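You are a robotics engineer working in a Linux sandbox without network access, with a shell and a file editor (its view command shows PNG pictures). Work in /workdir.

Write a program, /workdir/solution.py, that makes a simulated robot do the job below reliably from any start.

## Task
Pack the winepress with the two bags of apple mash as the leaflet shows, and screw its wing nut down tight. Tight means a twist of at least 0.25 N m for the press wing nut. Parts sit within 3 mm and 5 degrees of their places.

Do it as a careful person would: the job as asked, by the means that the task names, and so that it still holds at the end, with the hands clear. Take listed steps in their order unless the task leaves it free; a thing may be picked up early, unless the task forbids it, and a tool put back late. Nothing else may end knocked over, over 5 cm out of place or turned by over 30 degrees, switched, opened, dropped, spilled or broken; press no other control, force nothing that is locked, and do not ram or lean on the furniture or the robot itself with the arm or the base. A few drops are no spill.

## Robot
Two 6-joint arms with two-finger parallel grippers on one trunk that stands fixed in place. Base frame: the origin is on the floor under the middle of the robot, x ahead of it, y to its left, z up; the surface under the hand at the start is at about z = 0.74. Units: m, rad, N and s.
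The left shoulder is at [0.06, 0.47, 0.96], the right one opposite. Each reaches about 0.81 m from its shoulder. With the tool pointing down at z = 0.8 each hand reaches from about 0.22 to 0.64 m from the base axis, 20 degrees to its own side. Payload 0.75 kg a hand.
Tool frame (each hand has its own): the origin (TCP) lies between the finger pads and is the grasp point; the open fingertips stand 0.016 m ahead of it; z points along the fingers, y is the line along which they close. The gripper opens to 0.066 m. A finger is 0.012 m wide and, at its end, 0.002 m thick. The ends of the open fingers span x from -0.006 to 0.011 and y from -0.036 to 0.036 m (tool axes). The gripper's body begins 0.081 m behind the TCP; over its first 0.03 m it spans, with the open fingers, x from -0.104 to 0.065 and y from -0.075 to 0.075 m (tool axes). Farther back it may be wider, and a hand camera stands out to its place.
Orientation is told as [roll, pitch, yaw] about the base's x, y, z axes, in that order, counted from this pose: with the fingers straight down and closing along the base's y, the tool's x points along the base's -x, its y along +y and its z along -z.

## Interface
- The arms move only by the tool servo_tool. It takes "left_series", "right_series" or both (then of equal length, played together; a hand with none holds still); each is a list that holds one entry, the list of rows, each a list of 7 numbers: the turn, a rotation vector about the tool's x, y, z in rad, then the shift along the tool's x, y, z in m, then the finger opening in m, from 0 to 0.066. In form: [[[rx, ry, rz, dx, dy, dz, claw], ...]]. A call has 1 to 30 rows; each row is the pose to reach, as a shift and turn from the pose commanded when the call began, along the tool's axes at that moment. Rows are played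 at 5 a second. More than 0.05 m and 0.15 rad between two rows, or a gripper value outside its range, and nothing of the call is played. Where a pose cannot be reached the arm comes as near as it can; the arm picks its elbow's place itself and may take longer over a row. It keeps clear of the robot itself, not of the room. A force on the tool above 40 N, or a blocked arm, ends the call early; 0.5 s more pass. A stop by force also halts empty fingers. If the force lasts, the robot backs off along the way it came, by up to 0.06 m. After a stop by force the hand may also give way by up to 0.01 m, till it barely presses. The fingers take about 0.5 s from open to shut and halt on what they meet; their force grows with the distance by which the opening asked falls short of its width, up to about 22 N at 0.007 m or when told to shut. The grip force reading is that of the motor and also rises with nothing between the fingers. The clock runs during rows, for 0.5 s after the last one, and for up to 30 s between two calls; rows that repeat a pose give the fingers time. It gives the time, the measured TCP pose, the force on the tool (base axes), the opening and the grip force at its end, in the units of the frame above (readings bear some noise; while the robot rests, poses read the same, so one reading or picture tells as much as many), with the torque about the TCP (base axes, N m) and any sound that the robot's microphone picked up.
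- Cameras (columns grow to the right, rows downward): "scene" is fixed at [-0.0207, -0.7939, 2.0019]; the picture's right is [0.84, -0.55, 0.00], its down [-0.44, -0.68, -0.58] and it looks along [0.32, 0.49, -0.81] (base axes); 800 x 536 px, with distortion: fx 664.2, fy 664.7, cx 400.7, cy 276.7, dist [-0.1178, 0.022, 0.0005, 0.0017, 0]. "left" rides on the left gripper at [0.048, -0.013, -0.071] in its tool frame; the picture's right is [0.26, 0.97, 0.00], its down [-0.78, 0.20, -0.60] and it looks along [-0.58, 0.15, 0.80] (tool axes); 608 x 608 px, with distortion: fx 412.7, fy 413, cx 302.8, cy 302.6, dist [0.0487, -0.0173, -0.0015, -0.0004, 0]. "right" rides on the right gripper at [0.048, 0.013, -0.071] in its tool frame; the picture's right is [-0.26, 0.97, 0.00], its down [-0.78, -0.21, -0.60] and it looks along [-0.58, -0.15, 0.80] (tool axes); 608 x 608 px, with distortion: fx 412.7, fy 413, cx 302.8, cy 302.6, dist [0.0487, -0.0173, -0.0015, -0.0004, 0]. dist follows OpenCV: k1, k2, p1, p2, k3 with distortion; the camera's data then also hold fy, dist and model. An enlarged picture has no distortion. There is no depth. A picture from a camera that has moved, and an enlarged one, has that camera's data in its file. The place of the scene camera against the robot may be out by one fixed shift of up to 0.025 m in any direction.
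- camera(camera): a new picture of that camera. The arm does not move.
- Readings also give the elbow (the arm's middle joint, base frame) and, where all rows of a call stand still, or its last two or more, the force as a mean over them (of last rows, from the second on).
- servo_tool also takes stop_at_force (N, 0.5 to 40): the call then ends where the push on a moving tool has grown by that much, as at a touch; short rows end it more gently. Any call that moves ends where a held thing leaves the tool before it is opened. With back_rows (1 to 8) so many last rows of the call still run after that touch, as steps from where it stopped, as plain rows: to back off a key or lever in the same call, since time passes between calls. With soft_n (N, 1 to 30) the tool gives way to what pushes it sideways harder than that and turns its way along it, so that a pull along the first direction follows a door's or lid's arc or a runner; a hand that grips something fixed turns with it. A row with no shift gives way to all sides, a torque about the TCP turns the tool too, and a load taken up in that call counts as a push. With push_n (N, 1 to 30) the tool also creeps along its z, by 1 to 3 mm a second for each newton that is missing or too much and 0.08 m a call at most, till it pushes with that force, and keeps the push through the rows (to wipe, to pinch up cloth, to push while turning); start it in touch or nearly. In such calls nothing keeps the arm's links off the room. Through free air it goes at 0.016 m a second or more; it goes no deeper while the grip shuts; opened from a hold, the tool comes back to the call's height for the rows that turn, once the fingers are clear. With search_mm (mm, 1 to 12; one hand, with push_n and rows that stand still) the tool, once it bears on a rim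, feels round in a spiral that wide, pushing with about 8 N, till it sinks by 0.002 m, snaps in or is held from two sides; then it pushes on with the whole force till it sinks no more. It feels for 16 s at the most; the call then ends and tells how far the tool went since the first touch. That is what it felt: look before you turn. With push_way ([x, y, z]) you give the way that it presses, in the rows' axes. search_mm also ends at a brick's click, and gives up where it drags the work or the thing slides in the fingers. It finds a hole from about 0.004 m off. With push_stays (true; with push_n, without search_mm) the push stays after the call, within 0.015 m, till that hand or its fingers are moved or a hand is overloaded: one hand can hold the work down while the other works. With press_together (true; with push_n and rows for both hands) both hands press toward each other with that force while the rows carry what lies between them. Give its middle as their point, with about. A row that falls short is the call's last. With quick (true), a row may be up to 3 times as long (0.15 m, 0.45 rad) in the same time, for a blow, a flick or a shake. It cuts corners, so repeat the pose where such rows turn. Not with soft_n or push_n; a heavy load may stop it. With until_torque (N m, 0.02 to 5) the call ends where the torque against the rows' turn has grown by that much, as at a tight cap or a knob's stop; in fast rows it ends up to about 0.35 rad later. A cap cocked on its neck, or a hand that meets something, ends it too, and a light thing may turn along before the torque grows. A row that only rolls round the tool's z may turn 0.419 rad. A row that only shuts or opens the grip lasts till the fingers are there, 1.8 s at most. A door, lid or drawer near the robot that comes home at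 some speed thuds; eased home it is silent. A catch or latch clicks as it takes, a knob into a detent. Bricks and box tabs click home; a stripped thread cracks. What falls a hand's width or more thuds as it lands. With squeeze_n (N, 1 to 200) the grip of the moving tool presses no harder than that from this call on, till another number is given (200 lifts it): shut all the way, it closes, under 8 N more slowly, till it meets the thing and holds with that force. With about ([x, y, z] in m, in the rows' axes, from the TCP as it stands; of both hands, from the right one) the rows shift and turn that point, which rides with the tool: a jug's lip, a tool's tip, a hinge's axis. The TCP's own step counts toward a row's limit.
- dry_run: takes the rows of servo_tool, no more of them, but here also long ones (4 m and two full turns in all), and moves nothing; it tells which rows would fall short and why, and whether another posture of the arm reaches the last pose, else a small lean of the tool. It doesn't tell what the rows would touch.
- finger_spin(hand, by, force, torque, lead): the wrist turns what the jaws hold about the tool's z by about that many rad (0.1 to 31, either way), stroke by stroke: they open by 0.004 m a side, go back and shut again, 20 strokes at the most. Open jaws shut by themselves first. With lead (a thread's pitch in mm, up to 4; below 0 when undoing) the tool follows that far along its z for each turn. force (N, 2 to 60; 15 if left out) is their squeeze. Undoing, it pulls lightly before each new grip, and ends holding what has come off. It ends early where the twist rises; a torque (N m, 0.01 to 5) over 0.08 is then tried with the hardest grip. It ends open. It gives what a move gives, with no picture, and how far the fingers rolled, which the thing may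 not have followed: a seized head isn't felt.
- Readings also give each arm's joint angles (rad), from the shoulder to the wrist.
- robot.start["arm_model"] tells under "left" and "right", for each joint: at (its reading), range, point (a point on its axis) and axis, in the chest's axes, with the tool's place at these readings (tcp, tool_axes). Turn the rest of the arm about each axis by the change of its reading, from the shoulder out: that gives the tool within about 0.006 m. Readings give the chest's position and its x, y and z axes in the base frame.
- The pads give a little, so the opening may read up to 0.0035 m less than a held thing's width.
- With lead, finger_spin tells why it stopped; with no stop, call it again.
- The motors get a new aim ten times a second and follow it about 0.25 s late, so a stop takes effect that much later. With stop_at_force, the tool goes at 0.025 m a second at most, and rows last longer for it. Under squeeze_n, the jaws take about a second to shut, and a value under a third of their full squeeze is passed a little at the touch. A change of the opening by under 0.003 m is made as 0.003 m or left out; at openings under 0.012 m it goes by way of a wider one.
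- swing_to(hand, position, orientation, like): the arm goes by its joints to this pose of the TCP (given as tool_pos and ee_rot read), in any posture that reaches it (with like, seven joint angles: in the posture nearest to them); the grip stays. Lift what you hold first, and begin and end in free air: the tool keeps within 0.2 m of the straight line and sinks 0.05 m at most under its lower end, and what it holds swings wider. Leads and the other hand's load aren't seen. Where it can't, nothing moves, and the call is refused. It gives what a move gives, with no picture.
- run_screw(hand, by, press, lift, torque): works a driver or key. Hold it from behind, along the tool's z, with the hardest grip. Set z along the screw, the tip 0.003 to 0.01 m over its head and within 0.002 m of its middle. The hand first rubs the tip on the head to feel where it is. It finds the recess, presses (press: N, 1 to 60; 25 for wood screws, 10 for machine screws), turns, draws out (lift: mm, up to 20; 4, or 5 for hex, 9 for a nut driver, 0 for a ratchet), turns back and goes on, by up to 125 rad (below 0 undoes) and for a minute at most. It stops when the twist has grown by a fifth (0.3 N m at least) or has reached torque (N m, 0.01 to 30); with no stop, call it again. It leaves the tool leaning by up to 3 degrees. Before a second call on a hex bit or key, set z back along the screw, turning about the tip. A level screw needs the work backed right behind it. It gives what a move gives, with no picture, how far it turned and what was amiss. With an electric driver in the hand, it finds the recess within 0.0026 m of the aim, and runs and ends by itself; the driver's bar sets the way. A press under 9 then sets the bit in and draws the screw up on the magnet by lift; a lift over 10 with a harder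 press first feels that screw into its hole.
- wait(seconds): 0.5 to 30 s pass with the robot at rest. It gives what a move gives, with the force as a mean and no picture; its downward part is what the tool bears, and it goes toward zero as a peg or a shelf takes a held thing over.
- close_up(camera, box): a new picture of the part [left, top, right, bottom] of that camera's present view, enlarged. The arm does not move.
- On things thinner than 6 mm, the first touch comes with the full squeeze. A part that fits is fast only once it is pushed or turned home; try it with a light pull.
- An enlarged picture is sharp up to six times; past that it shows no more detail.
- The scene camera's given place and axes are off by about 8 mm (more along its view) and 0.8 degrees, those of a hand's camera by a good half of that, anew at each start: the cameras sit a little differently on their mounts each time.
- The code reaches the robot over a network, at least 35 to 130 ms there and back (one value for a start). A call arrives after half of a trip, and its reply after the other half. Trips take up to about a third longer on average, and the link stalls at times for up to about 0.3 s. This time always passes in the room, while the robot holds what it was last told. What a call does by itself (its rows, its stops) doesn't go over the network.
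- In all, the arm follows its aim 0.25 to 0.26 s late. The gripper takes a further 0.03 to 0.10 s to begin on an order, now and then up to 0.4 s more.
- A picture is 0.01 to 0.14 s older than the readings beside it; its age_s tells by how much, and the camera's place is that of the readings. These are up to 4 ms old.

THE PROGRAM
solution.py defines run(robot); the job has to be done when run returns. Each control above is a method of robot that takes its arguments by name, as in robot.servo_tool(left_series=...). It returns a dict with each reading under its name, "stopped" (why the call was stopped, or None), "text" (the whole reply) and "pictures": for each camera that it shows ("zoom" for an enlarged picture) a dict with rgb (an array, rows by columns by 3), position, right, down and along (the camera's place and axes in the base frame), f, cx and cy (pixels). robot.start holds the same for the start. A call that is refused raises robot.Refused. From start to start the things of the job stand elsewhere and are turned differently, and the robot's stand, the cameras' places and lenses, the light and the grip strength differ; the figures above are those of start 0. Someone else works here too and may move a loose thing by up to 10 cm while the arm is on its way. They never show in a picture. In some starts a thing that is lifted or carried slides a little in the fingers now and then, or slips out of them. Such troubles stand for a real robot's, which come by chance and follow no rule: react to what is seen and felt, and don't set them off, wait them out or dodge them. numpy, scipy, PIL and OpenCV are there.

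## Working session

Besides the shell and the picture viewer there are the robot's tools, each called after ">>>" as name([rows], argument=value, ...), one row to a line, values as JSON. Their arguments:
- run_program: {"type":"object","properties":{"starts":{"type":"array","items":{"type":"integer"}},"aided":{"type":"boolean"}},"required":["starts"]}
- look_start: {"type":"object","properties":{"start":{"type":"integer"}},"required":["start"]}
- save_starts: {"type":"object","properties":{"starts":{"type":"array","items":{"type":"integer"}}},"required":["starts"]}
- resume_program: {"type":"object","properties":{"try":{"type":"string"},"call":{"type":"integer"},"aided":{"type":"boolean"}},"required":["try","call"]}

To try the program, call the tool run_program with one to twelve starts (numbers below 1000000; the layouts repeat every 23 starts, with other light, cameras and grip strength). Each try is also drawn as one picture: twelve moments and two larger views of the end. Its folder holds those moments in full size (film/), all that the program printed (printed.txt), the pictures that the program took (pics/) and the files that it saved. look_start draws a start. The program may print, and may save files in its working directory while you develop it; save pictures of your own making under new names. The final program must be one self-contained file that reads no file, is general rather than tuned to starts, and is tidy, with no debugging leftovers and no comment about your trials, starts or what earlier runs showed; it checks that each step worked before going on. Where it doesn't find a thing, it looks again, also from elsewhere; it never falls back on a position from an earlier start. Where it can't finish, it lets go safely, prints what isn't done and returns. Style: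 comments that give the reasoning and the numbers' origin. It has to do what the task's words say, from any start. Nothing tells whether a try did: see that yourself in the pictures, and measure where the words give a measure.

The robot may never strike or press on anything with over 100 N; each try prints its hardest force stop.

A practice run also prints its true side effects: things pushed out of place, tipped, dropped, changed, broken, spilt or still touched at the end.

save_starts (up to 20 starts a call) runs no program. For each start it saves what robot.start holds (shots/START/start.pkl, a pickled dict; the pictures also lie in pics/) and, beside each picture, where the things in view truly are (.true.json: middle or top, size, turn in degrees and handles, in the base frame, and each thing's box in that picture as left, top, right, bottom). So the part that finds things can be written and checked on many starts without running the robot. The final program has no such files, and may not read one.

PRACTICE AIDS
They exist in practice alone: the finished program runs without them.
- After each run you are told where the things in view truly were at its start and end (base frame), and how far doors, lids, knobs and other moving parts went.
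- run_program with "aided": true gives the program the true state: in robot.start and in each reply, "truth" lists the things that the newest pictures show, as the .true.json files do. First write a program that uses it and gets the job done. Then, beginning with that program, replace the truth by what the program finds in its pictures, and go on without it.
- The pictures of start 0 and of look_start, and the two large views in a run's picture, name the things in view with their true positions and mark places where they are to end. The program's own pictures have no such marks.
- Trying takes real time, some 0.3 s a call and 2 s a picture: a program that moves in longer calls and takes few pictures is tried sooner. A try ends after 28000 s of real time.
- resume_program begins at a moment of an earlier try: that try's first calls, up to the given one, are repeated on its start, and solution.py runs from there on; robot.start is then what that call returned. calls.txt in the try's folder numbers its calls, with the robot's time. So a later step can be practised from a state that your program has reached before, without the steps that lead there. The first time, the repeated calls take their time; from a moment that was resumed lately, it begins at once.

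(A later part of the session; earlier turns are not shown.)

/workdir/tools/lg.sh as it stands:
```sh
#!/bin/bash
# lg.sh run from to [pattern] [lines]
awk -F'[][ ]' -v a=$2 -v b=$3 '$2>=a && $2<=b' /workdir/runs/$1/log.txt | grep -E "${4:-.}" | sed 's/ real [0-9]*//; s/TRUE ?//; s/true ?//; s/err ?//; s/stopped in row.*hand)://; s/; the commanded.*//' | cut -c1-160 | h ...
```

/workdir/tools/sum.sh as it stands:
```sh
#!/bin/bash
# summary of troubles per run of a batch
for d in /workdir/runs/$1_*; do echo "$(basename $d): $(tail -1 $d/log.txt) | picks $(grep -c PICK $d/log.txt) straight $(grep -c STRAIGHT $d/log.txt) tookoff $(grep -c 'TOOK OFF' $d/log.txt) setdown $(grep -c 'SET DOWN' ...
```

```bash
cd /workdir && cat src/80_job.py
```

```text
# ---------------------------------------------------------------- the job

def squared_up(lay, grasp):
    """How a part that lay so between the open fingers lies once they have shut on the site of this
    grasp: centred between the pads and turned flat against them."""
    site, across = apply(lay @ grasp, PAD), lay[:3, :3] @ unit(grasp[:3, 1] * (1, 1, 0))
    return pose(site * (1, 0, 1), turn(np.cross(across, (0, 1, 0)))) @ pose(-site) @ lay


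def lined_up(thing, target):
    """The pose of a part once it is slid and turned to stand over a target; height and tilt stay."""
    now, then = (flat(*apply(at, thing.shape.middle * (1, 1, 0))[:2], 0, yaw_of(at)) for at in (thing.pose, target))
    return then @ inv(now) @ thing.pose


class Packer:
    """Brings the parts to their places, one at a time."""

    def __init__(self, bench):
        self.bench, self.twist = bench, None
        self.planner = self.errand = None
        self.detours = self.failures = 0        # since a part was last put in its place

    # -- one part

    def grasp(self, arm, thing, k):
        """Close in on a part, looking at it three times, and shut the fingers. Returns how it lies in the hand."""
        bench, kind = self.bench, thing.kind
        grasp, width = kind.grasps[k], kind.widths[k]

        def look():
            return bench.views_of_press(arm, thing) if thing.place else [bench.look(arm, thing.middle)]

        roomy = reach_gap(bench.room(arm, [thing], alone=False), kind, thing.pose, grasp, width + ROOMY) > 4 * MM
        arm.opening = min(width + (ROOMY if roomy else NARROW + 2 * MM), WIDE_OPEN)
        bench.travel(arm, arm.joints(backed(thing.pose @ grasp, LOOK)))
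        views = []
        for ahead, across in ((32 * MM, 7), (0, 3)):
            views += look()
            bench.locate(thing, views, across)
            arm.slide_to(backed(thing.pose @ grasp, ahead), within=1.2 * MM)
        bench.locate(thing, views + look(), 2)
        if norm(step_of(inv(thing.pose @ grasp) @ arm.tool())[:3]) > 1.5 * MM:
            arm.slide_to(thing.pose @ grasp, within=1.2 * MM)
        if arm.force[2] > BEARING:              # fingertips that stand on the table would dig in as they shut
            arm.slide_to(shifted(arm.tool(), 1.5 * MM * UP), 0.15, free=False)
        arm.set_fingers(0)
        if not -8 * MM < arm.width - width < 3 * MM or arm.width < EMPTY:
            thing.fumbles += 1
            raise Trouble(f"the fingers closed to {arm.width / MM:.0f} mm on the {kind.name}")
        lay = squared_up(inv(arm.tool()) @ thing.pose, grasp)
        # Which way up a fallen block lies, 22 or 24 mm wide, the fingers tell better than pictures.
        if kind is BLOCKS and kind.true[k] and (arm.width > 21.9 * MM) != (width > 23 * MM):
            lay = lay @ pose(BLOCK.middle, about(0, np.pi / 2)) @ pose(-BLOCK.middle)
        return lay

    def hold(self, arm, thing, lay):
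        arm.load, arm.grip, arm.gripped, arm.grip_seen = thing, lay, lay, 0.85
        self.errand, thing.place = thing.place, None

    def check_load(self, arm):
        """A dark part may not stand out between the black fingers, so look again from higher up. A pin
        may not show even then; the fingers feel it, and two cameras will see it over the press."""
        for _ in range(3):
            if self.bench.see_load(arm, [self.bench.look(arm, arm.tool()[:3, 3])]):
                return
            arm.slide_to(shifted(arm.tool(arm.goal), 12 * MM * UP), 0.2)
        if arm.load.kind is not PINS or arm.width < EMPTY:
            raise Trouble(f"the {arm.load.kind.name} does not lie in the hand as it should")

    def take(self, arm, k, thing):
        self.bench.park(arm.twin)
        self.hold(arm, thing, self.grasp(arm, thing, k))
        # At full stretch the part's weight and the shoulder's friction together read like a touch.
        arm.slide_to(shifted(arm.tool(arm.goal), lift_of(thing.kind) * UP), 0.2, within=6 * MM, bearing=2 * BEARING)
        self.check_load(arm)

    def hand_over(self, giver, at, k):
        bench, taker = self.bench, giver.twin
        bench.travel(giver, giver.joints(at @ inv(giver.grip)))
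        self.check_load(giver)
        lay = self.grasp(taker, giver.load, k)
        self.hold(taker, self.let_go(giver, NARROW), lay)
        giver.slide_to(backed(giver.tool(giver.goal), LOOK), 0.25)
        self.check_load(taker)
        bench.park(giver)

    def guide(self, arm, target, within):
        """Bring the held part to a pose, correcting by what the cameras see there. Returns False
        if it has shifted in the fingers, as it does when it catches on something."""
        grip = arm.grip
        for _ in range(3):
            arm.slide_to(target @ inv(arm.grip), 0.2, within=0.7 * within)
            self.bench.see_load(arm, self.bench.views_of_press(arm))
            if offset(arm.load.shape, grip, arm.grip) > 4 * MM:
                return False
            if offset(arm.load.shape, arm.load.pose, lined_up(arm.load, target)) < within:
                break
        return True

    def entry(self, place, target):
        """Pins and boards have to find their way into the basket halves as these really stand."""
        middle, baskets = apply(target, place.kind.shape.middle), [t for t in self.bench.things if t.place and t.kind is BASKETS]
        if len(baskets) < 2 or place.kind not in (PINS, BOARDS):
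            return target
        drifts = np.array([apply(t.pose @ inv(t.place.frame), middle) - middle for t in baskets]) * (1, 1, 0)
        skew = np.cross([t.place.frame[:3, 0] for t in baskets], drifts).sum(0) / (2 * SOCKET[0] * MM)
        return pose(middle + drifts.mean(0), turn(skew * (place.kind is PINS))) @ pose(-middle) @ target

    def lead_in(self, arm, place, turned_by, way):
        """Follow the way into a place, going back one stage whenever the part catches."""
        stage = 0
        for _ in range(len(way) + 6):
            smooth = self.guide(arm, self.entry(place, place.target(turned_by, *way[stage])), 1.0 * MM if stage else 2.5 * MM)
            stage = stage + 1 if smooth else max(stage - 1, 0)
            if stage == len(way):
                return
        raise Trouble(f"the {place.kind.name} keeps catching on its way in")

    def lower(self, arm, target):
        """Lower the held part by 5 mm at a time, which pushes it lightly, till it is held up. Returns whether
        it is home. A pin whose prongs are over half in sinks by itself, so there the fingers needn't get right down."""
        high = (arm.tool() @ arm.grip)[2, 3] - target[2, 3]
        for _ in range(8):
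            arm.slide_to(shifted(target, max(high - 5 * MM, -MM) * UP) @ inv(arm.grip), 0.15, free=False)
            before, high = high, (arm.tool() @ arm.grip)[2, 3] - target[2, 3]
            if before < 4 * MM or before - high < 2 * MM:
                break
        self.bench.see_load(arm, self.bench.views_of_press(arm))
        return arm.load.pose[2, 3] - target[2, 3] < (10 if arm.load.kind is PINS else 4.5) * MM

    def press_home(self, arm, target):
        """Where the part is held up, circle with a light push; if that doesn't sink it, ease it off and line it up anew."""
        angles = np.linspace(0, 4 * np.pi, 17)[1:]
        loops = np.c_[np.cos(angles), np.sin(angles), np.zeros(16)] * np.sin(angles / 4)[:, None]
        for radius in (2 * MM, 3 * MM, 3 * MM, 4 * MM):
            if self.lower(arm, target):
                return
            pushed = max(arm.load.pose[2, 3] - target[2, 3] - 4 * MM, -MM) * UP
            arm.follow(arm.joints(np.array([shifted(target, pushed + shift) for shift in radius * loops]) @ inv(arm.grip)), 0.04, free=False)
            if self.lower(arm, target):
                return
            self.guide(arm, shifted(target, (arm.load.pose[2, 3] - target[2, 3] + 3 * MM) * UP), 0.7 * MM)
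        raise Trouble(f"the {arm.load.kind.name} does not go home")

    def centre(self, arm, target):
        """Pressing home leaves a part a millimetre or two off. Ease it a hair off its seat and correct that."""
        load, height = arm.load, arm.load.pose[2, 3] + 1.5 * MM
        for _ in range(4):
            wanted = lined_up(load, target)
            if offset(load.shape, load.pose, wanted) < 0.9 * MM:
                return
            arm.slide_to(shifted(wanted, (height - wanted[2, 3]) * UP) @ inv(arm.grip), 0.15, within=0.7 * MM)
            self.bench.see_load(arm, self.bench.views_of_press(arm))

    def let_go(self, arm, spare):
        thing, arm.load = arm.load, None
        thing.expect(arm.tool() @ arm.grip)
        arm.set_fingers(arm.width + 2 * MM + spare)
        return thing

    def start_thread(self, arm, place, turned_by):
        """Give the nut up to a quarter turn. If the arm is stopped in that, the nut is on its thread all the same."""
        for twist in np.arange(1, 7) * 15 * DEG:
            tool = place.target(turned_by - twist, 0, -3 * MM) @ inv(arm.grip)
            if arm.line(tool) is None or arm.line(backed(tool, LOOK), tool) is None:
                return
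            try:
                arm.slide_to(tool, free=False)
            except Trouble:
                return arm.anchor()

    def put(self, arm, place, turned_by):
        bench, kind, way = self.bench, place.kind, place.kind.way
        if self.errand is place:                # it was only lifted off its seat, to be put in anew
            way = [(0, lift_of(kind)), way[-1]]
        else:
            bench.travel(arm, arm.joints(place.target(turned_by, *way[0]) @ inv(arm.grip)))
        arm.load.expect(arm.tool() @ arm.grip)
        bench.watch(arm, np.array([place.target(turned_by, out, up) for out, up in (*way, (0, 0))]))
        bench.see_load(arm, bench.views_of_press(arm))
        self.lead_in(arm, place, turned_by, way)
        self.press_home(arm, self.entry(place, place.target(turned_by)))
        if kind is NUTS:
            self.start_thread(arm, place, turned_by)
        else:
            self.centre(arm, place.target(turned_by))
        self.leave(arm, place)
        self.detours = self.failures = 0

    def set_straight(self, arm, k, thing):
        """Slide a part that rests a little off its place. If it crept as it was let go after an
        earlier such try, it will do so again, so aim off by most of that."""
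        bench, place = self.bench, thing.place
        bench.park(arm.twin)
        self.hold(arm, thing, self.grasp(arm, thing, k))
        bench.watch(arm, thing.pose[None])
        bench.see_load(arm, bench.views_of_press(arm))
        self.centre(arm, shifted(place.target(place.nearest_turn(thing.pose)), -0.8 * thing.creep))
        held_at = thing.middle
        self.leave(arm, place)
        thing.creep = np.clip(thing.middle - held_at, -2 * MM, 2 * MM) * (1, 1, 0)

    def leave(self, arm, place):
        thing, views = self.let_go(arm, NARROW), []
        thing.place, thing.inspected, thing.resting, thing.checked = place, thing.pose, False, False
        thing.times_put += 1
        for back in (30 * MM, 40 * MM):
            arm.slide_to(backed(arm.tool(arm.goal), back), 0.25)
            views += self.bench.views_of_press(arm, thing)
        if not self.bench.inspect(thing, views):
            raise Trouble(f"the {thing.kind.name} is not seen in its place")

    def set_down(self, arm, rests):
        """Set the load down on the table in the first of these ways that can be done, if any."""
        bench, spots = self.bench, ((self.planner.stopover(arm, *rest), rest[1]) for rest in rests)
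        at, fall = next((spot for spot in spots if spot[0] is not None), (None, None))
        if at is None:
            return False
        bench.travel(arm, arm.joints(shifted(at, LIFT * UP) @ inv(arm.grip)))
        bench.see_load(arm, [bench.look(arm, at[:3, 3])])
        arm.slide_to(shifted(at, 3 * MM * UP) @ inv(arm.grip), 0.2, within=2 * MM)
        arm.slide_to(shifted(at, -2 * MM * UP) @ inv(arm.grip), 0.15, free=False)
        thing = self.let_go(arm, ROOMY - 2 * MM)
        thing.expect(at @ fall)
        arm.slide_to(backed(arm.tool(arm.goal), LOOK))
        if thing.upright and thing.kind is not PINS:
            bench.locate(thing, [bench.look(arm, thing.middle)], 4)
        else:
            bench.lose(thing)                   # it may have settled any way
        return True

    def deliver(self, arm):
        """Put the load in its place. If this hand can't, set it down for a better grasp or pass it on."""
        for _ in range(3):
            offer = self.planner.place(arm)
            if offer:
                return self.put(arm, *offer)
            self.detours += 1
            if self.set_down(arm, arm.load.kind.rests):
                return None
            offer = self.planner.meeting(arm)
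            if offer is None:
                break
            self.hand_over(arm, *offer)
            arm = arm.twin
        raise Trouble(f"the {arm.load.kind.name} can't be brought to its place as it is held")

    def choose(self, things, places, limit, reserve=0.0):
        wasted = self.failures + max(self.detours - 2, 0)
        self.planner = Planner(self.bench, things, places, np.clip(2 * (wasted - 1), 0, 5))
        return self.planner.pick(limit, reserve)

    def shove(self, things, reserve=0.0):
        """Shove the first of these that a hand gets at. Returns whether there was one."""
        shoves = (Shove(self.bench, thing, reserve) for thing in things if not thing.place)
        shove = next((shove for shove in shoves if shove.offer), None)
        if shove:
            shove.carry_out()
        return shove is not None

    def bring_one(self, places):
        kind = places[0].kind
        things = [t for t in self.bench.things if t.kind is kind and t.place in (None, *places)]
        if not things:
            raise Trouble(f"no {kind.name} is in sight")
        if self.shove(t for t in things if t.fumbles > 2):
            return
        for reserve in (0.0, 0.8):              # the very ends of the joints' ranges only where nothing else will do
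            offer = self.choose(things, places, np.inf if self.detours else 7.5, reserve)
            if offer and offer[2].slides_home:
                self.set_straight(*offer)
            elif offer:
                self.take(*offer)
                self.deliver(offer[0])
            if offer or self.shove(things, reserve):
                return
        raise Trouble(f"no hand gets at a {kind.name}")

    def take_off(self, thing):
        """Take a part out of the press again, the way it went in, and set it down."""
        place, turned_by = thing.place, thing.place.nearest_turn(thing.pose)
        if thing.kind is NUTS:
            self.twist = None
            Crank(self.bench, thing, -1).undo(place.frame[2, 3] + PITCH)
        offer = self.choose([thing], [place], 0)
        if offer is None:
            raise Trouble(f"no grasp gets the {thing.kind.name} out again")
        self.take(*offer)
        arm = offer[0]
        for out, up in (stage for stage in thing.kind.way[::-1] if stage[1] >= lift_of(thing.kind)):
            arm.slide_to(shifted(arm.tool(arm.goal), (place.target(turned_by, out, up) - thing.pose)[:3, 3]), 0.2)
            thing.expect(arm.tool(arm.goal) @ arm.grip)
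        self.unload(arm)

    # -- after a mishap

    def draw_back(self, arm):
        """Get an empty hand clear of whatever it may be near, and park it."""
        if abs(arm.goal - arm.parked).max() > 0.1:
            if arm.width > EMPTY:
                arm.set_fingers(max(arm.opening, arm.width + NARROW))
            back = arm.line(backed(arm.tool(), 50 * MM))
            if back is not None:
                arm.follow(back[1:], 0.3)
            self.bench.park(arm)

    def unload(self, arm):
        """Lift the load clear and set it down: as it should rest, else as it hangs, else with the hand more upright."""
        raised = arm.line(shifted(arm.tool(), lift_of(arm.load.kind) * UP))
        if raised is not None:
            arm.follow(raised[1:], 0.2)
        self.bench.see_load(arm, [self.bench.look(arm, arm.tool()[:3, 3])])
        fingers = arm.tool()[:3, 2]
        righting = unit(np.cross(UP, fingers)) * np.arccos(-fingers[2])
        hanging = [(turn(share * righting) @ arm.load.pose[:3, :3], np.eye(4)) for share in (0, 0.3, 0.6, 1)]
        if not self.set_down(arm, [*arm.load.kind.rests, *hanging]):
            raise Trouble(f"there is no free spot for the {arm.load.kind.name}")

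    def free_hands(self):
        bench = self.bench
        for arm in bench.arms:
            if not arm.anchored:
                bench.mishaps.append(arm.tool()[:3, 3])
                arm.anchor()
            if arm.load:
                arm.set_fingers(0)
                if arm.width < EMPTY:
                    bench.lose(self.let_go(arm, 0))
        for arm in sorted(bench.arms, key=lambda arm: arm.load is not None):
            if arm.load:
                self.unload(arm)
            self.draw_back(arm)

    def recover(self):
        self.free_hands()
        self.bench.survey()

    # -- the whole job

    def above(self, place):
        """The parts that later steps have put in, the last step's first."""
        index = next(index for index, step in enumerate(self.bench.steps) if place in step)
        return [t for step in self.bench.steps[:index:-1] for t in self.bench.things if t.place in step]

    def sits_well(self, thing):
        """A part is held to what the pictures' own error leaves of the tolerance; for a pin, which is small, that
        is less. A fresh one must also be within about half of it from its aim, since later steps may nudge it.
        The more lies on it and the more often it was put, the more is let pass."""
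        above = self.above(thing.place)
        share = 0.7 if thing.kind is PINS else min(0.78 + 0.03 * len(above), 0.92)
        if thing.place.miss(thing.inspected) > share + 0.03 * thing.times_put:
            return False
        covered = any(t.kind is not PINS for t in above)
        return covered or thing.resting and thing.place.miss(thing.pose, fresh=True) < 0.45 + 0.1 * thing.times_put

    def open_places(self):
        """Those of the first step that has any."""
        steps = ([p for p in step if not any(t.place is p and self.sits_well(t) for t in self.bench.things)] for step in self.bench.steps)
        return next(filter(None, steps), [])

    def screw_down(self):
        for thing in self.bench.things:
            thing.checked = False
        self.twist = Crank(self.bench, next(t for t in self.bench.things if t.kind is NUTS), 1).screw_down()

    def see_to(self, places):
        """Pins are always within reach, and they leave a basket half play enough to slide it.
        Anything else that lies on a faulty part has to come off first."""
        kind, above = places[0].kind, self.above(places[0])
        slight = all(any(t.place is p and t.slides_home and t.times_put < 4 for t in self.bench.things) for p in places)
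        if not above or kind is PINS or slight and kind is BASKETS and above[0].kind is PINS:
            self.bring_one(places)
        else:
            self.take_off(above[0])

    def check(self):
        """Measure what is in the press. One look may misjudge a part that is mostly hidden,
        so a new fault counts only when a second look bears it out."""
        bench = self.bench
        sound = {t: (t.pose, t.inspected, t.resting) for t in bench.things if t.place and self.sits_well(t)}
        bench.check_press()
        doubtful = [t for t in sound if t in bench.things and not self.sits_well(t)]
        for thing in doubtful:
            at, thing.inspected, thing.resting = sound[thing]
            thing.expect(at)
        if doubtful:
            bench.check_press()

    def next_move(self):
        """Do what comes next, but first find what is lost and check each step that seems finished.
        Returns whether there was anything left to do."""
        bench = self.bench
        if bench.mishaps or any(map(bench.missing, KINDS)) or not bench.undisturbed():
            bench.survey()
        places = self.open_places()
        step = next((step for step in bench.steps if places and places[0] in step), [])
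        if any(t.place and not t.checked and t.place not in step and t.kind is not NUTS for t in bench.things):
            self.check()
        elif places:
            self.see_to(places)
        elif self.twist:
            return False
        else:
            self.screw_down()
        return True

    def pack(self):
        """Make move after move, putting things in order after each mishap, for as long as there is hope."""
        shaken, most, moves = False, 0, 0
        while moves < 45:
            placed = sum(thing.place is not None for thing in self.bench.things)
            moves, most = (0, placed) if placed > most else (moves + 1, most)
            try:
                if shaken:
                    self.recover()
                elif not self.next_move():
                    return
                shaken = False
            except SETBACKS as trouble:
                print(f"Trying again: {trouble}.")
                shaken, self.failures = True, self.failures + 1
        raise Trouble("it did not work out after many tries")

    def stand_back(self):
        for _ in range(3):
            try:
                return self.free_hands()
            except SETBACKS as trouble:
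                print(f"Could not draw back: {trouble}.")

    def report(self):
        for places in self.bench.steps[:-1]:
            for place in places:
                if not any(t.place is place and t.resting and place.miss(t.inspected) < 1 for t in self.bench.things):
                    print(f"Not done: a {place.kind.name} is not in its place.")
        print(f"The wing nut is tight, at about {self.twist:.2f} N m." if self.twist else "Not done: the wing nut is not tight.")


def run(robot):
    bench, packer = Bench(robot), None
    try:
        bench.set_up()
        packer = Packer(bench)
        packer.pack()
    except SETBACKS as trouble:
        print(f"Stopping: {trouble}.")
    if packer:
        packer.stand_back()
        packer.report()
    else:
        print("Not done: nothing has been packed.")
```

>>> run_program(starts=[16103,289,290,291,292,293,294,295])

```text
start 16103: the program ran to its end; ended at 2080 s after 1401 calls; force stops 0; side effects: none; picture: runs/053_start16103/film.png
truly, at the start (base frame, m): apple mash bag middle [0.602, 0.038, 0.774], turned 142.0 degrees; basket half middle [0.687, 0.254, 0.785], turned -19.0 degrees; locking pin middle [0.381, -0.305, 0.768], turned -72.0 degrees; press board middle [0.45, 0.258, 0.755], turned 169.0 degrees; press block middle [0.306, -0.361, 0.751], turned 86.0 degrees; press block middle [0.509, -0.523, 0.751], turned -176.0 degrees; apple mash bag middle [0.348, -0.115, 0.774], turned 72.0 degrees; basket half middle [0.609, -0.215, 0.785], turned -91.0 degrees; locking pin middle [0.397, -0.355, 0.768], turned -72.0 degrees; press board middle [0.372, 0.089, 0.755], turned 74.0 degrees; press block middle [0.42, -0.464, 0.751], turned 175.0 degrees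; press block middle [0.654, -0.386, 0.751], turned -112.0 degrees; press wing nut middle [0.507, -0.305, 0.757], turned -98.0 degrees; pin holder middle [0.389, -0.33, 0.755], turned -72.0 degrees
truly, at the end (base frame, m): apple mash bag middle [0.533, -0.101, 0.838], turned -90.0 degrees; basket half middle [0.464, -0.099, 0.841], turned 90.0 degrees; locking pin middle [0.5, -0.024, 0.884], turned 91.0 degrees; press board middle [0.529, -0.1, 0.887], turned -90.0 degrees; press block middle [0.5, -0.127, 0.913], turned 179.0 degrees; press block middle [0.471, -0.1, 0.935], turned 90.0 degrees; apple mash bag middle [0.469, -0.099, 0.838], turned 89.0 degrees; basket half middle [0.535, -0.099, 0.841], turned -90.0 degrees; locking pin middle [0.5, -0.175, 0.884], turned 91.0 degrees; press board middle [0.471, -0.1, 0.887], turned 90.0 degrees; press block middle [0.5, -0.07, 0.913], turned -1.0 degrees; press block middle [0.528, -0.099, 0.935], turned -89.0 degrees; press wing nut middle [0.5, -0.1, 0.963], turned 42.0 degrees
Trying again: the block is not where it was.
Trying again: the right arm was stopped: stopped in row 19 (right hand): the held thing left the tool; the commanded pose is now the measured one.
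The wing nut is tight, at about 0.45 N m.

start 289: the program ran to its end; ended at 2346 s after 1572 calls; force stops 0; side effects: none; picture: runs/053_start289/film.png
truly, at the start (base frame, m): apple mash bag middle [0.342, 0.001, 0.774], turned 103.0 degrees; basket half middle [0.623, 0.059, 0.785], turned -125.0 degrees; locking pin middle [0.331, -0.208, 0.768], turned -77.0 degrees; press board middle [0.356, 0.249, 0.755], turned 113.0 degrees; press block middle [0.409, -0.333, 0.751], turned 172.0 degrees; press block middle [0.655, -0.449, 0.751], turned -27.0 degrees; apple mash bag middle [0.481, 0.093, 0.774], turned -126.0 degrees; basket half middle [0.652, -0.279, 0.785], turned 77.0 degrees; locking pin middle [0.342, -0.259, 0.768], turned -77.0 degrees; press board middle [0.555, 0.218, 0.755], turned 177.0 degrees; press block middle [0.376, -0.508, 0.751], turned 173.0 degrees; press block middle [0.464, -0.408, 0.751], turned 153.0 degrees; press wing nut middle [0.528, -0.236, 0.757], turned 88.0 degrees; pin holder middle [0.337, -0.234, 0.755], turned -77.0 degrees
truly, at the end (base frame, m): apple mash bag middle [0.469, -0.1, 0.838], turned 90.0 degrees; basket half middle [0.534, -0.099, 0.841], turned -90.0 degrees; locking pin middle [0.498, -0.174, 0.884], turned 88.0 degrees; press board middle [0.529, -0.099, 0.887], turned -90.0 degrees; press block middle [0.501, -0.128, 0.913], turned -2.0 degrees; press block middle [0.473, -0.1, 0.935], turned 91.0 degrees; apple mash bag middle [0.531, -0.101, 0.838], turned -90.0 degrees; basket half middle [0.462, -0.099, 0.841], turned 90.0 degrees; locking pin middle [0.498, -0.023, 0.884], turned 89.0 degrees; press board middle [0.471, -0.1, 0.887], turned 90.0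 degrees; press block middle [0.528, -0.099, 0.935], turned 91.0 degrees; press block middle [0.5, -0.071, 0.913], turned 0.0 degrees; press wing nut middle [0.5, -0.1, 0.963], turned 8.0 degrees; pin holder middle [0.337, -0.234, 0.755], turned -77.0 degrees
Trying again: the bag is not where it was.
Trying again: the right arm was stopped: stopped in row 8 (right hand): the held thing left the tool; the commanded pose is now the measured one.
Trying again: the right arm can't reach there.
The wing nut is tight, at about 0.47 N m.

start 290: the program ran to its end; ended at 2227 s after 1536 calls; force stops 0; side effects: none; picture: runs/053_start290/film.png
truly, at the start (base frame, m): apple mash bag middle [0.589, 0.121, 0.774], turned -91.0 degrees; basket half middle [0.665, 0.259, 0.785], turned 90.0 degrees; locking pin middle [0.329, -0.192, 0.768], turned -95.0 degrees; press board middle [0.409, 0.34, 0.755], turned 15.0 degrees; press block middle [0.364, -0.452, 0.751], turned 128.0 degrees; press block middle [0.553, -0.384, 0.751], turned -25.0 degrees; apple mash bag middle [0.325, 0.161, 0.774], turned 133.0 degrees; basket half middle [0.593, -0.135, 0.785], turned -97.0 degrees; locking pin middle [0.325, -0.244, 0.768], turned -95.0 degrees; press board middle [0.471, 0.182, 0.755], turned -20.0 degrees; press block middle [0.295, -0.016, 0.751], turned 145.0 degrees; press block middle [0.537, -0.462, 0.751], turned -152.0 degrees; press wing nut middle [0.452, -0.264, 0.757], turned 121.0 degrees; pin holder middle [0.327, -0.218, 0.755], turned -95.0 degrees
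truly, at the end (base frame, m): basket half middle [0.415, -0.05, 0.841], turned 90.0 degrees; locking pin middle [0.45, -0.125, 0.884], turned 90.0 degrees; press board middle [0.421, -0.049, 0.887], turned 90.0 degrees; press block middle [0.449, -0.022, 0.913], turned 0.0 degrees; press block middle [0.45, -0.078, 0.913], turned -1.0 degrees; apple mash bag middle [0.419, -0.05, 0.838], turned 89.0 degrees; basket half middle [0.485, -0.05, 0.841], turned -90.0 degrees; locking pin middle [0.45, 0.026, 0.884], turned 89.0 degrees; press board middle [0.479, -0.05, 0.887], turned -90.0 degrees; press block middle [0.477, -0.049, 0.935], turned 93.0 degrees; press block middle [0.422, -0.051, 0.935], turned -89.0 degrees; press wing nut middle [0.45, -0.05, 0.963], turned 63.0 degrees; pin holder middle [0.328, -0.218, 0.755], turned -96.0 degrees
Trying again: the right arm was stopped: stopped in row 2 (right hand): the held thing left the tool; the commanded pose is now the measured one.
Trying again: the right arm was stopped: stopped in row 9 (right hand): the held thing left the tool; the commanded pose is now the measured one.
Trying again: the right arm was stopped: stopped in row 16 (right hand): the held thing left the tool; the commanded pose is now the measured one.
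The wing nut is tight, at about 0.53 N m.

start 291: the program ran to its end; ended at 2021 s after 1333 calls; force stops 0; side effects: none; picture: runs/053_start291/film.png
truly, at the start (base frame, m): apple mash bag middle [0.329, -0.179, 0.774], turned 167.0 degrees; basket half middle [0.667, 0.208, 0.785], turned 173.0 degrees; locking pin middle [0.37, -0.257, 0.768], turned -94.0 degrees; press board middle [0.323, 0.157, 0.755], turned 116.0 degrees; press block middle [0.288, -0.359, 0.751], turned 111.0 degrees; press block middle [0.635, -0.453, 0.751], turned -32.0 degrees; apple mash bag middle [0.46, 0.094, 0.774], turned -111.0 degrees; basket half middle [0.593, -0.058, 0.785], turned 110.0 degrees; locking pin middle [0.366, -0.309, 0.768], turned -94.0 degrees; press board middle [0.507, 0.218, 0.755], turned 3.0 degrees; press block middle [0.39, -0.476, 0.751], turned 89.0 degrees; press block middle [0.549, -0.56, 0.751], turned 93.0 degrees; press wing nut middle [0.477, -0.239, 0.757], turned -96.0 degrees; pin holder middle [0.368, -0.283, 0.755], turned -94.0 degrees
truly, at the end (base frame, m): apple mash bag middle [0.419, -0.1, 0.838], turned 90.0 degrees; basket half middle [0.415, -0.099, 0.841], turned 90.0 degrees; locking pin middle [0.449, -0.175, 0.884], turned -90.0 degrees; press board middle [0.479, -0.1, 0.887], turned -90.0 degrees; press block middle [0.45, -0.128, 0.913], turned 179.0 degrees; press block middle [0.422, -0.1, 0.935], turned 91.0 degrees; basket half middle [0.485, -0.1, 0.841], turned -91.0 degrees; locking pin middle [0.45, -0.024, 0.884], turned 90.0 degrees; press board middle [0.422, -0.1, 0.887], turned 90.0 degrees; press block middle [0.45, -0.073, 0.913], turned -1.0 degrees; press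 block middle [0.478, -0.099, 0.935], turned -89.0 degrees; press wing nut middle [0.45, -0.1, 0.963], turned -91.0 degrees
Trying again: the right arm was stopped: stopped in row 5 (right hand): the held thing left the tool; the commanded pose is now the measured one.
The wing nut is tight, at about 0.58 N m.

start 292: the program ran to its end; ended at 1815 s after 1171 calls; force stops 0; side effects: none; picture: runs/053_start292/film.png
truly, at the start (base frame, m): apple mash bag middle [0.33, 0.026, 0.774], turned -97.0 degrees; basket half middle [0.501, 0.198, 0.785], turned -68.0 degrees; locking pin middle [0.386, -0.129, 0.768], turned -95.0 degrees; press board middle [0.37, 0.416, 0.755], turned -93.0 degrees; press block middle [0.354, -0.359, 0.751], turned 111.0 degrees; press block middle [0.422, -0.454, 0.751], turned -23.0 degrees; apple mash bag middle [0.656, 0.339, 0.774], turned 21.0 degrees; basket half middle [0.612, -0.151, 0.785], turned 23.0 degrees; locking pin middle [0.382, -0.18, 0.768], turned -95.0 degrees; press board middle [0.349, 0.268, 0.755], turned 60.0 degrees; press block middle [0.432, -0.342, 0.751], turned -90.0 degrees; press block middle [0.599, -0.378, 0.751], turned 177.0 degrees; press wing nut middle [0.532, -0.286, 0.757], turned -16.0 degrees; pin holder middle [0.384, -0.154, 0.755], turned -95.0 degrees
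truly, at the end (base frame, m): apple mash bag middle [0.532, 0.0, 0.838], turned -89.0 degrees; basket half middle [0.535, 0.001, 0.841], turned -89.0 degrees; locking pin middle [0.5, -0.075, 0.884], turned -89.0 degrees; press board middle [0.529, 0.001, 0.887], turned -90.0 degrees; press block middle [0.528, 0.002, 0.935], turned 91.0 degrees; press block middle [0.5, -0.027, 0.913], turned 180.0 degrees; apple mash bag middle [0.47, 0.0, 0.838], turned 90.0 degrees; basket half middle [0.465, -0.001, 0.841], turned 91.0 degrees; locking pin middle [0.499, 0.075, 0.884], turned 90.0 degrees; press board middle [0.471, 0.0, 0.887], turned 90.0 degrees; press block middle [0.501, 0.028, 0.913], turned -180.0 degrees; press block middle [0.472, -0.001, 0.935], turned -89.0 degrees; press wing nut middle [0.5, 0.0, 0.963], turned 31.0 degrees
The wing nut is tight, at about 0.54 N m.

start 293: the program ran to its end; ended at 2217 s after 1495 calls; force stops 0; side effects: none; picture: runs/053_start293/film.png
truly, at the start (base frame, m): apple mash bag middle [0.341, 0.254, 0.774], turned 141.0 degrees; basket half middle [0.585, 0.056, 0.785], turned 48.0 degrees; locking pin middle [0.391, -0.302, 0.768], turned -103.0 degrees; press board middle [0.668, 0.24, 0.755], turned 101.0 degrees; press block middle [0.359, -0.458, 0.751], turned -15.0 degrees; press block middle [0.684, -0.214, 0.751], turned 114.0 degrees; apple mash bag middle [0.36, -0.022, 0.774], turned -173.0 degrees; basket half middle [0.665, -0.416, 0.785], turned 168.0 degrees; locking pin middle [0.38, -0.352, 0.768], turned -103.0 degrees; press board middle [0.549, 0.213, 0.755], turned 45.0 degrees; press block middle [0.365, -0.174, 0.751], turned -90.0 degrees; press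 block middle [0.504, -0.422, 0.751], turned 3.0 degrees; press wing nut middle [0.538, -0.228, 0.757], turned 156.0 degrees; pin holder middle [0.385, -0.327, 0.755], turned -103.0 degrees
truly, at the end (base frame, m): basket half middle [0.465, -0.099, 0.841], turned 90.0 degrees; locking pin middle [0.501, -0.024, 0.884], turned 91.0 degrees; press board middle [0.529, -0.1, 0.887], turned -90.0 degrees; press block middle [0.5, -0.071, 0.913], turned 179.0 degrees; press block middle [0.528, -0.098, 0.935], turned 91.0 degrees; basket half middle [0.536, -0.099, 0.841], turned -90.0 degrees; locking pin middle [0.501, -0.174, 0.884], turned 89.0 degrees; press board middle [0.472, -0.099, 0.887], turned 90.0 degrees; press block middle [0.472, -0.1, 0.935], turned -90.0 degrees; press block middle [0.501, -0.127, 0.913], turned 180.0 degrees; press wing nut middle [0.5, -0.1, 0.963], turned 43.0 degrees
The wing nut is tight, at about 0.45 N m.

start 294: the program ran to its end; ended at 2810 s after 1796 calls; force stops 1, the hardest at 40 N; side effects: none; picture: runs/053_start294/film.png
truly, at the start (base frame, m): apple mash bag middle [0.425, 0.235, 0.774], turned -97.0 degrees; basket half middle [0.553, 0.048, 0.785], turned -169.0 degrees; locking pin middle [0.298, -0.246, 0.768], turned -94.0 degrees; press board middle [0.305, 0.235, 0.755], turned 115.0 degrees; press block middle [0.33, -0.028, 0.751], turned 169.0 degrees; press block middle [0.392, -0.357, 0.751], turned -4.0 degrees; apple mash bag middle [0.403, 0.102, 0.774], turned -98.0 degrees; basket half middle [0.58, -0.231, 0.785], turned 103.0 degrees; locking pin middle [0.294, -0.298, 0.768], turned -94.0 degrees; press board middle [0.46, 0.354, 0.755], turned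 -160.0 degrees; press block middle [0.363, -0.465, 0.751], turned -107.0 degrees; press block middle [0.591, -0.469, 0.751], turned -114.0 degrees; press wing nut middle [0.441, -0.246, 0.757], turned -117.0 degrees; pin holder middle [0.296, -0.272, 0.755], turned -94.0 degrees
truly, at the end (base frame, m): basket half middle [0.485, -0.05, 0.841], turned -89.0 degrees; locking pin middle [0.451, -0.126, 0.884], turned 90.0 degrees; press board middle [0.479, -0.05, 0.887], turned -91.0 degrees; press block middle [0.423, -0.05, 0.935], turned -89.0 degrees; press block middle [0.479, -0.049, 0.935], turned -89.0 degrees; basket half middle [0.414, -0.05, 0.841], turned 90.0 degrees; locking pin middle [0.449, 0.026, 0.884], turned 91.0 degrees; press board middle [0.421, -0.049, 0.887], turned 90.0 degrees; press block middle [0.45, -0.078, 0.913], turned 179.0 degrees; press block middle [0.45, -0.022, 0.913], turned 180.0 degrees; press wing nut middle [0.45, -0.05, 0.963], turned 65.0 degrees; pin holder middle [0.292, -0.272, 0.755], turned -95.0 degrees
Trying again: the board is not where it was.
The wing nut is tight, at about 0.43 N m.

start 295: the program ran to its end; ended at 2378 s after 1621 calls; force stops 0; side effects: none; picture: runs/053_start295/film.png
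truly, at the start (base frame, m): apple mash bag middle [0.381, 0.112, 0.774], turned -47.0 degrees; basket half middle [0.721, 0.166, 0.785], turned 55.0 degrees; locking pin middle [0.374, -0.296, 0.768], turned -102.0 degrees; press board middle [0.352, 0.247, 0.755], turned -24.0 degrees; press block middle [0.362, -0.476, 0.751], turned 115.0 degrees; press block middle [0.648, -0.166, 0.751], turned 159.0 degrees; apple mash bag middle [0.507, 0.097, 0.774], turned -22.0 degrees; basket half middle [0.654, -0.35, 0.785], turned 109.0 degrees; locking pin middle [0.363, -0.347, 0.768], turned -102.0 degrees; press board middle [0.529, 0.298, 0.755], turned -161.0 degrees; press block middle [0.489, -0.508, 0.751], turned 80.0 degrees; press block middle [0.646, -0.514, 0.751], turned 59.0 degrees; press wing nut middle [0.486, -0.269, 0.757], turned 5.0 degrees; pin holder middle [0.369, -0.322, 0.755], turned -102.0 degrees
truly, at the end (base frame, m): apple mash bag middle [0.53, -0.1, 0.838], turned -90.0 degrees; basket half middle [0.535, -0.099, 0.841], turned -90.0 degrees; locking pin middle [0.5, -0.024, 0.884], turned 89.0 degrees; press board middle [0.471, -0.1, 0.887], turned 90.0 degrees; press block middle [0.499, -0.128, 0.913], turned 179.0 degrees; press block middle [0.528, -0.099, 0.935], turned -90.0 degrees; apple mash bag middle [0.468, -0.1, 0.838], turned 90.0 degrees; basket half middle [0.464, -0.099, 0.841], turned 89.0 degrees; locking pin middle [0.498, -0.175, 0.884], turned 90.0 degrees; press board middle [0.529, -0.1, 0.887], turned -91.0 degrees; press block middle [0.472, -0.1, 0.935], turned 91.0 degrees; press block middle [0.499, -0.072, 0.913], turned -1.0 degrees; press wing nut middle [0.5, -0.1, 0.963], turned 43.0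 degrees
Trying again: the bag is not where it was.
Trying again: the right arm was stopped: stopped in row 10 (right hand): the held thing left the tool; the commanded pose is now the measured one.
Trying again: the right arm was stopped: stopped in row 15 (right hand): the held thing left the tool; the commanded pose is now the measured one.
The wing nut is tight, at about 0.40 N m.
```

```bash
cd /workdir && tools/sum.sh 053 | cut -c1-220; tools/lg.sh 053_start289 0 3000 "TROUBLE|PUT f[0-9]* (basket|pin)|STRAIGHT|CHECKED|TOOK" 140 | cut -c1-160
```

```text
053_start16103: [1401 2080] done real 1337 cpu 238 | picks 19 straight 0 tookoff 0 setdown 4 shove 0
      [88 197] TROUBLE f74 the fingers closed to 50 mm on the board
      [790 1168] TROUBLE f372 the block is not where it was
      [1041 1489] TROUBLE f498 the right arm was stopped:  the held thing left the tool
053_start289: [1572 2346] done real 1446 cpu 260 | picks 20 straight 3 tookoff 0 setdown 1 shove 0
      [63 144] TROUBLE f62 the bag is not where it was
      [273 400] TROUBLE f164 the right arm was stopped:  the held thing left the tool
      [572 797] TROUBLE f327 the right arm can't reach there
053_start290: [1536 2226] done real 1388 cpu 235 | picks 19 straight 1 tookoff 0 setdown 3 shove 0
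      [217 323] TROUBLE f112 the right arm was stopped:  the held thing left the tool
      [1088 1493] TROUBLE f483 the right arm was stopped:  the held thing left the tool
      [1228 1726] TROUBLE f579 the right arm was stopped:  the held thing left the tool
053_start291: [1333 2021] done real 1255 cpu 211 | picks 18 straight 1 tookoff 0 setdown 3 shove 0
      [860 1251] TROUBLE f383 the right arm was stopped:  the held thing left the tool
053_start292: [1171 1815] done real 1111 cpu 178 | picks 15 straight 0 tookoff 0 setdown 2 shove 0
053_start293: [1495 2217] done real 1389 cpu 231 | picks 20 straight 2 tookoff 0 setdown 5 shove 0
053_start294: [1796 2810] done real 1738 cpu 337 | picks 24 straight 5 tookoff 1 setdown 3 shove 0
      [992 1574] TROUBLE f724 the board is not where it was
053_start295: [1621 2378] done real 1454 cpu 250 | picks 24 straight 3 tookoff 0 setdown 5 shove 0
      [88 206] TROUBLE f73 the bag is not where it was
      [909 1305] TROUBLE f419 the right arm was stopped:  the held thing left the tool
      [1165 1698] TROUBLE f553 the right arm was stopped:  the held thing left the tool
[63 144] TROUBLE f62 the bag is not where it was
[255 376] CHECKED
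[273 400] TROUBLE f164 the right arm was stopped:  the held thing left the tool
[292 432] CHECKED
[379 546] PUT f236 basket half True 1281 0.79 <0.3 -0.1 0.1 | -0.0 -0.0 -1.2> 
[469 648] PUT f269 basket half True 1389 0.44 <2.0 -0.4 -0.1 | -0.0 0.0 2.9> 
[511 697] PUT f292 basket half True 1708 0.81 <-0.0 0.3 0.1 | -0.0 -0.0 0.2> 
[511 697] SET STRAIGHT
[522 725] PUT f298 basket half True 1038 0.88 <-0.1 -0.1 0.0 | -0.0 -0.0 0.0> 
[522 725] PUT f302 basket half True 1171 0.85 <0.1 -0.1 0.0 | 0.0 -0.0 -1.2> 
[522 725] CHECKED
[572 797] TROUBLE f327 the right arm can't reach there
[656 885] PUT f370 pin True 168 0.78 <0.5 0.1 -0.0 | 0.0 -0.0 0.7> 
[716 969] PUT f398 pin True 172 0.94 <-0.3 0.3 -0.0 | 0.0 0.0 -1.1> 
[727 1002] PUT f404 basket half True 961 0.85 <-1.1 0.5 -0.0 | -0.0 -0.0 -0.4> 
[727 1002] PUT f406 pin True 133 0.94 <-2.1 0.6 0.0 | -0.0 -0.0 0.8> 
[727 1002] PUT f408 pin True 132 0.86 <-0.2 -0.1 0.0 | 0.0 -0.0 -0.8> 
[727 1002] PUT f412 basket half True 1147 0.79 <1.3 -1.0 0.0 | -0.0 0.0 -0.9> 
[727 1002] CHECKED
[736 1031] PUT f418 basket half True 813 0.81 <-1.1 0.4 -0.0 | -0.0 0.0 -0.3> 
[736 1031] PUT f420 pin True 108 0.90 <-0.2 0.0 0.0 | 0.0 -0.0 -0.9> 
[736 1031] PUT f424 basket half True 1356 0.85 <1.3 -1.0 0.0 | 0.0 0.0 -0.9> 
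[736 1031] CHECKED
[778 1078] PUT f442 basket half True 1591 0.84 <-0.3 0.7 0.1 | -0.1 -0.0 -0.2> 
[778 1078] SET STRAIGHT
[787 1099] PUT f448 basket half True 722 0.81 <-0.0 0.3 -0.0 | -0.0 -0.0 -0.0> 
[787 1099] PUT f450 pin True 96 0.89 <-0.2 -0.5 -0.0 | 0.0 -0.0 3.1> 
[787 1099] PUT f452 pin True 102 0.85 <0.8 -0.2 -0.0 | 0.0 0.0 2.5> 
[787 1099] PUT f456 basket half True 1343 0.83 <-0.5 0.8 0.0 | -0.0 0.0 -0.2> 
[787 1099] CHECKED
[936 1265] SET STRAIGHT
[1048 1461] PUT f542 basket half True 601 0.80 <-1.3 0.6 -0.0 | 0.0 -0.0 -0.1> 
[1048 1461] PUT f544 pin True 113 0.89 <-1.9 0.9 -0.0 | -0.0 -0.0 -1.6> 
[1048 1461] PUT f546 pin True 92 0.78 <-2.0 0.7 0.0 | 0.0 -0.0 -0.8> 
[1048 1461] PUT f548 basket half True 1071 0.84 <2.6 -0.9 0.0 | 0.0 -0.0 0.1> 
[1048 1461] CHECKED
[1177 1653] PUT f600 basket half True 354 0.83 <-1.4 0.6 -0.0 | 0.0 -0.0 -0.0> 
[1177 1653] PUT f604 pin True 144 0.89 <-2.1 0.8 -0.0 | 0.0 -0.0 -2.0> 
[1177 1653] PUT f606 pin True 99 0.84 <-1.9 0.8 -0.0 | 0.0 -0.0 -1.0> 
[1177 1653] PUT f608 basket half True 1204 0.85 <2.7 -1.0 -0.0 | -0.0 0.0 -0.0> 
[1177 1653] CHECKED
[1186 1687] PUT f618 basket half True 539 0.85 <-1.3 0.4 -0.0 | 0.0 -0.0 -0.2> 
[1186 1687] PUT f622 pin True 113 0.92 <-2.1 0.8 -0.0 | -0.0 -0.0 -1.8> 
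[1186 1687] PUT f624 pin True 75 0.87 <-1.7 0.8 -0.0 | -0.0 -0.0 -0.8> 
[1186 1687] PUT f626 basket half True 965 0.84 <2.6 -1.0 0.0 | -0.0 0.0 -0.1> 
[1186 1687] CHECKED
[1286 1840] PUT f668 basket half True 526 0.85 <-1.2 0.4 -0.0 | 0.0 0.0 -0.3> 
[1286 1840] PUT f676 pin True 130 0.87 <-2.1 0.8 -0.0 | 0.0 -0.0 -1.8> 
[1286 1840] PUT f678 pin True 49 0.80 <-1.7 0.8 -0.0 | 0.0 0.0 -1.0> 
[1286 1840] PUT f680 basket half True 858 0.83 <2.7 -1.1 -0.0 | 0.0 0.0 -0.0> 
[1286 1840] CHECKED
[1558 2303] PUT f728 basket half True 446 0.82 <-1.4 0.4 0.0 | -0.0 -0.0 -0.3> 
[1558 2303] PUT f734 pin True 83 0.88 <-2.2 0.6 0.0 | 0.0 -0.0 -1.5> 
[1558 2303] PUT f736 pin True 74 0.85 <-1.9 0.7 0.0 | 0.0 -0.0 -1.2> 
[1558 2303] PUT f738 basket half True 858 0.84 <2.8 -0.9 -0.0 | 0.0 0.0 -0.1> 
[1558 2303] CHECKED
[1567 2330] PUT f744 basket half True 470 0.87 <-1.2 0.4 0.0 | 0.0 -0.0 -0.3> 
[1567 2330] PUT f750 pin True 121 0.90 <-2.0 0.8 -0.0 | 0.0 -0.0 -2.0> 
[1567 2330] PUT f752 pin True 81 0.84 <-1.7 0.8 -0.0 | -0.0 -0.0 -1.2> 
[1567 2330] PUT f754 basket half True 872 0.84 <2.6 -1.1 0.0 | -0.0 -0.0 -0.1> 
[1567 2330] CHECKED
```

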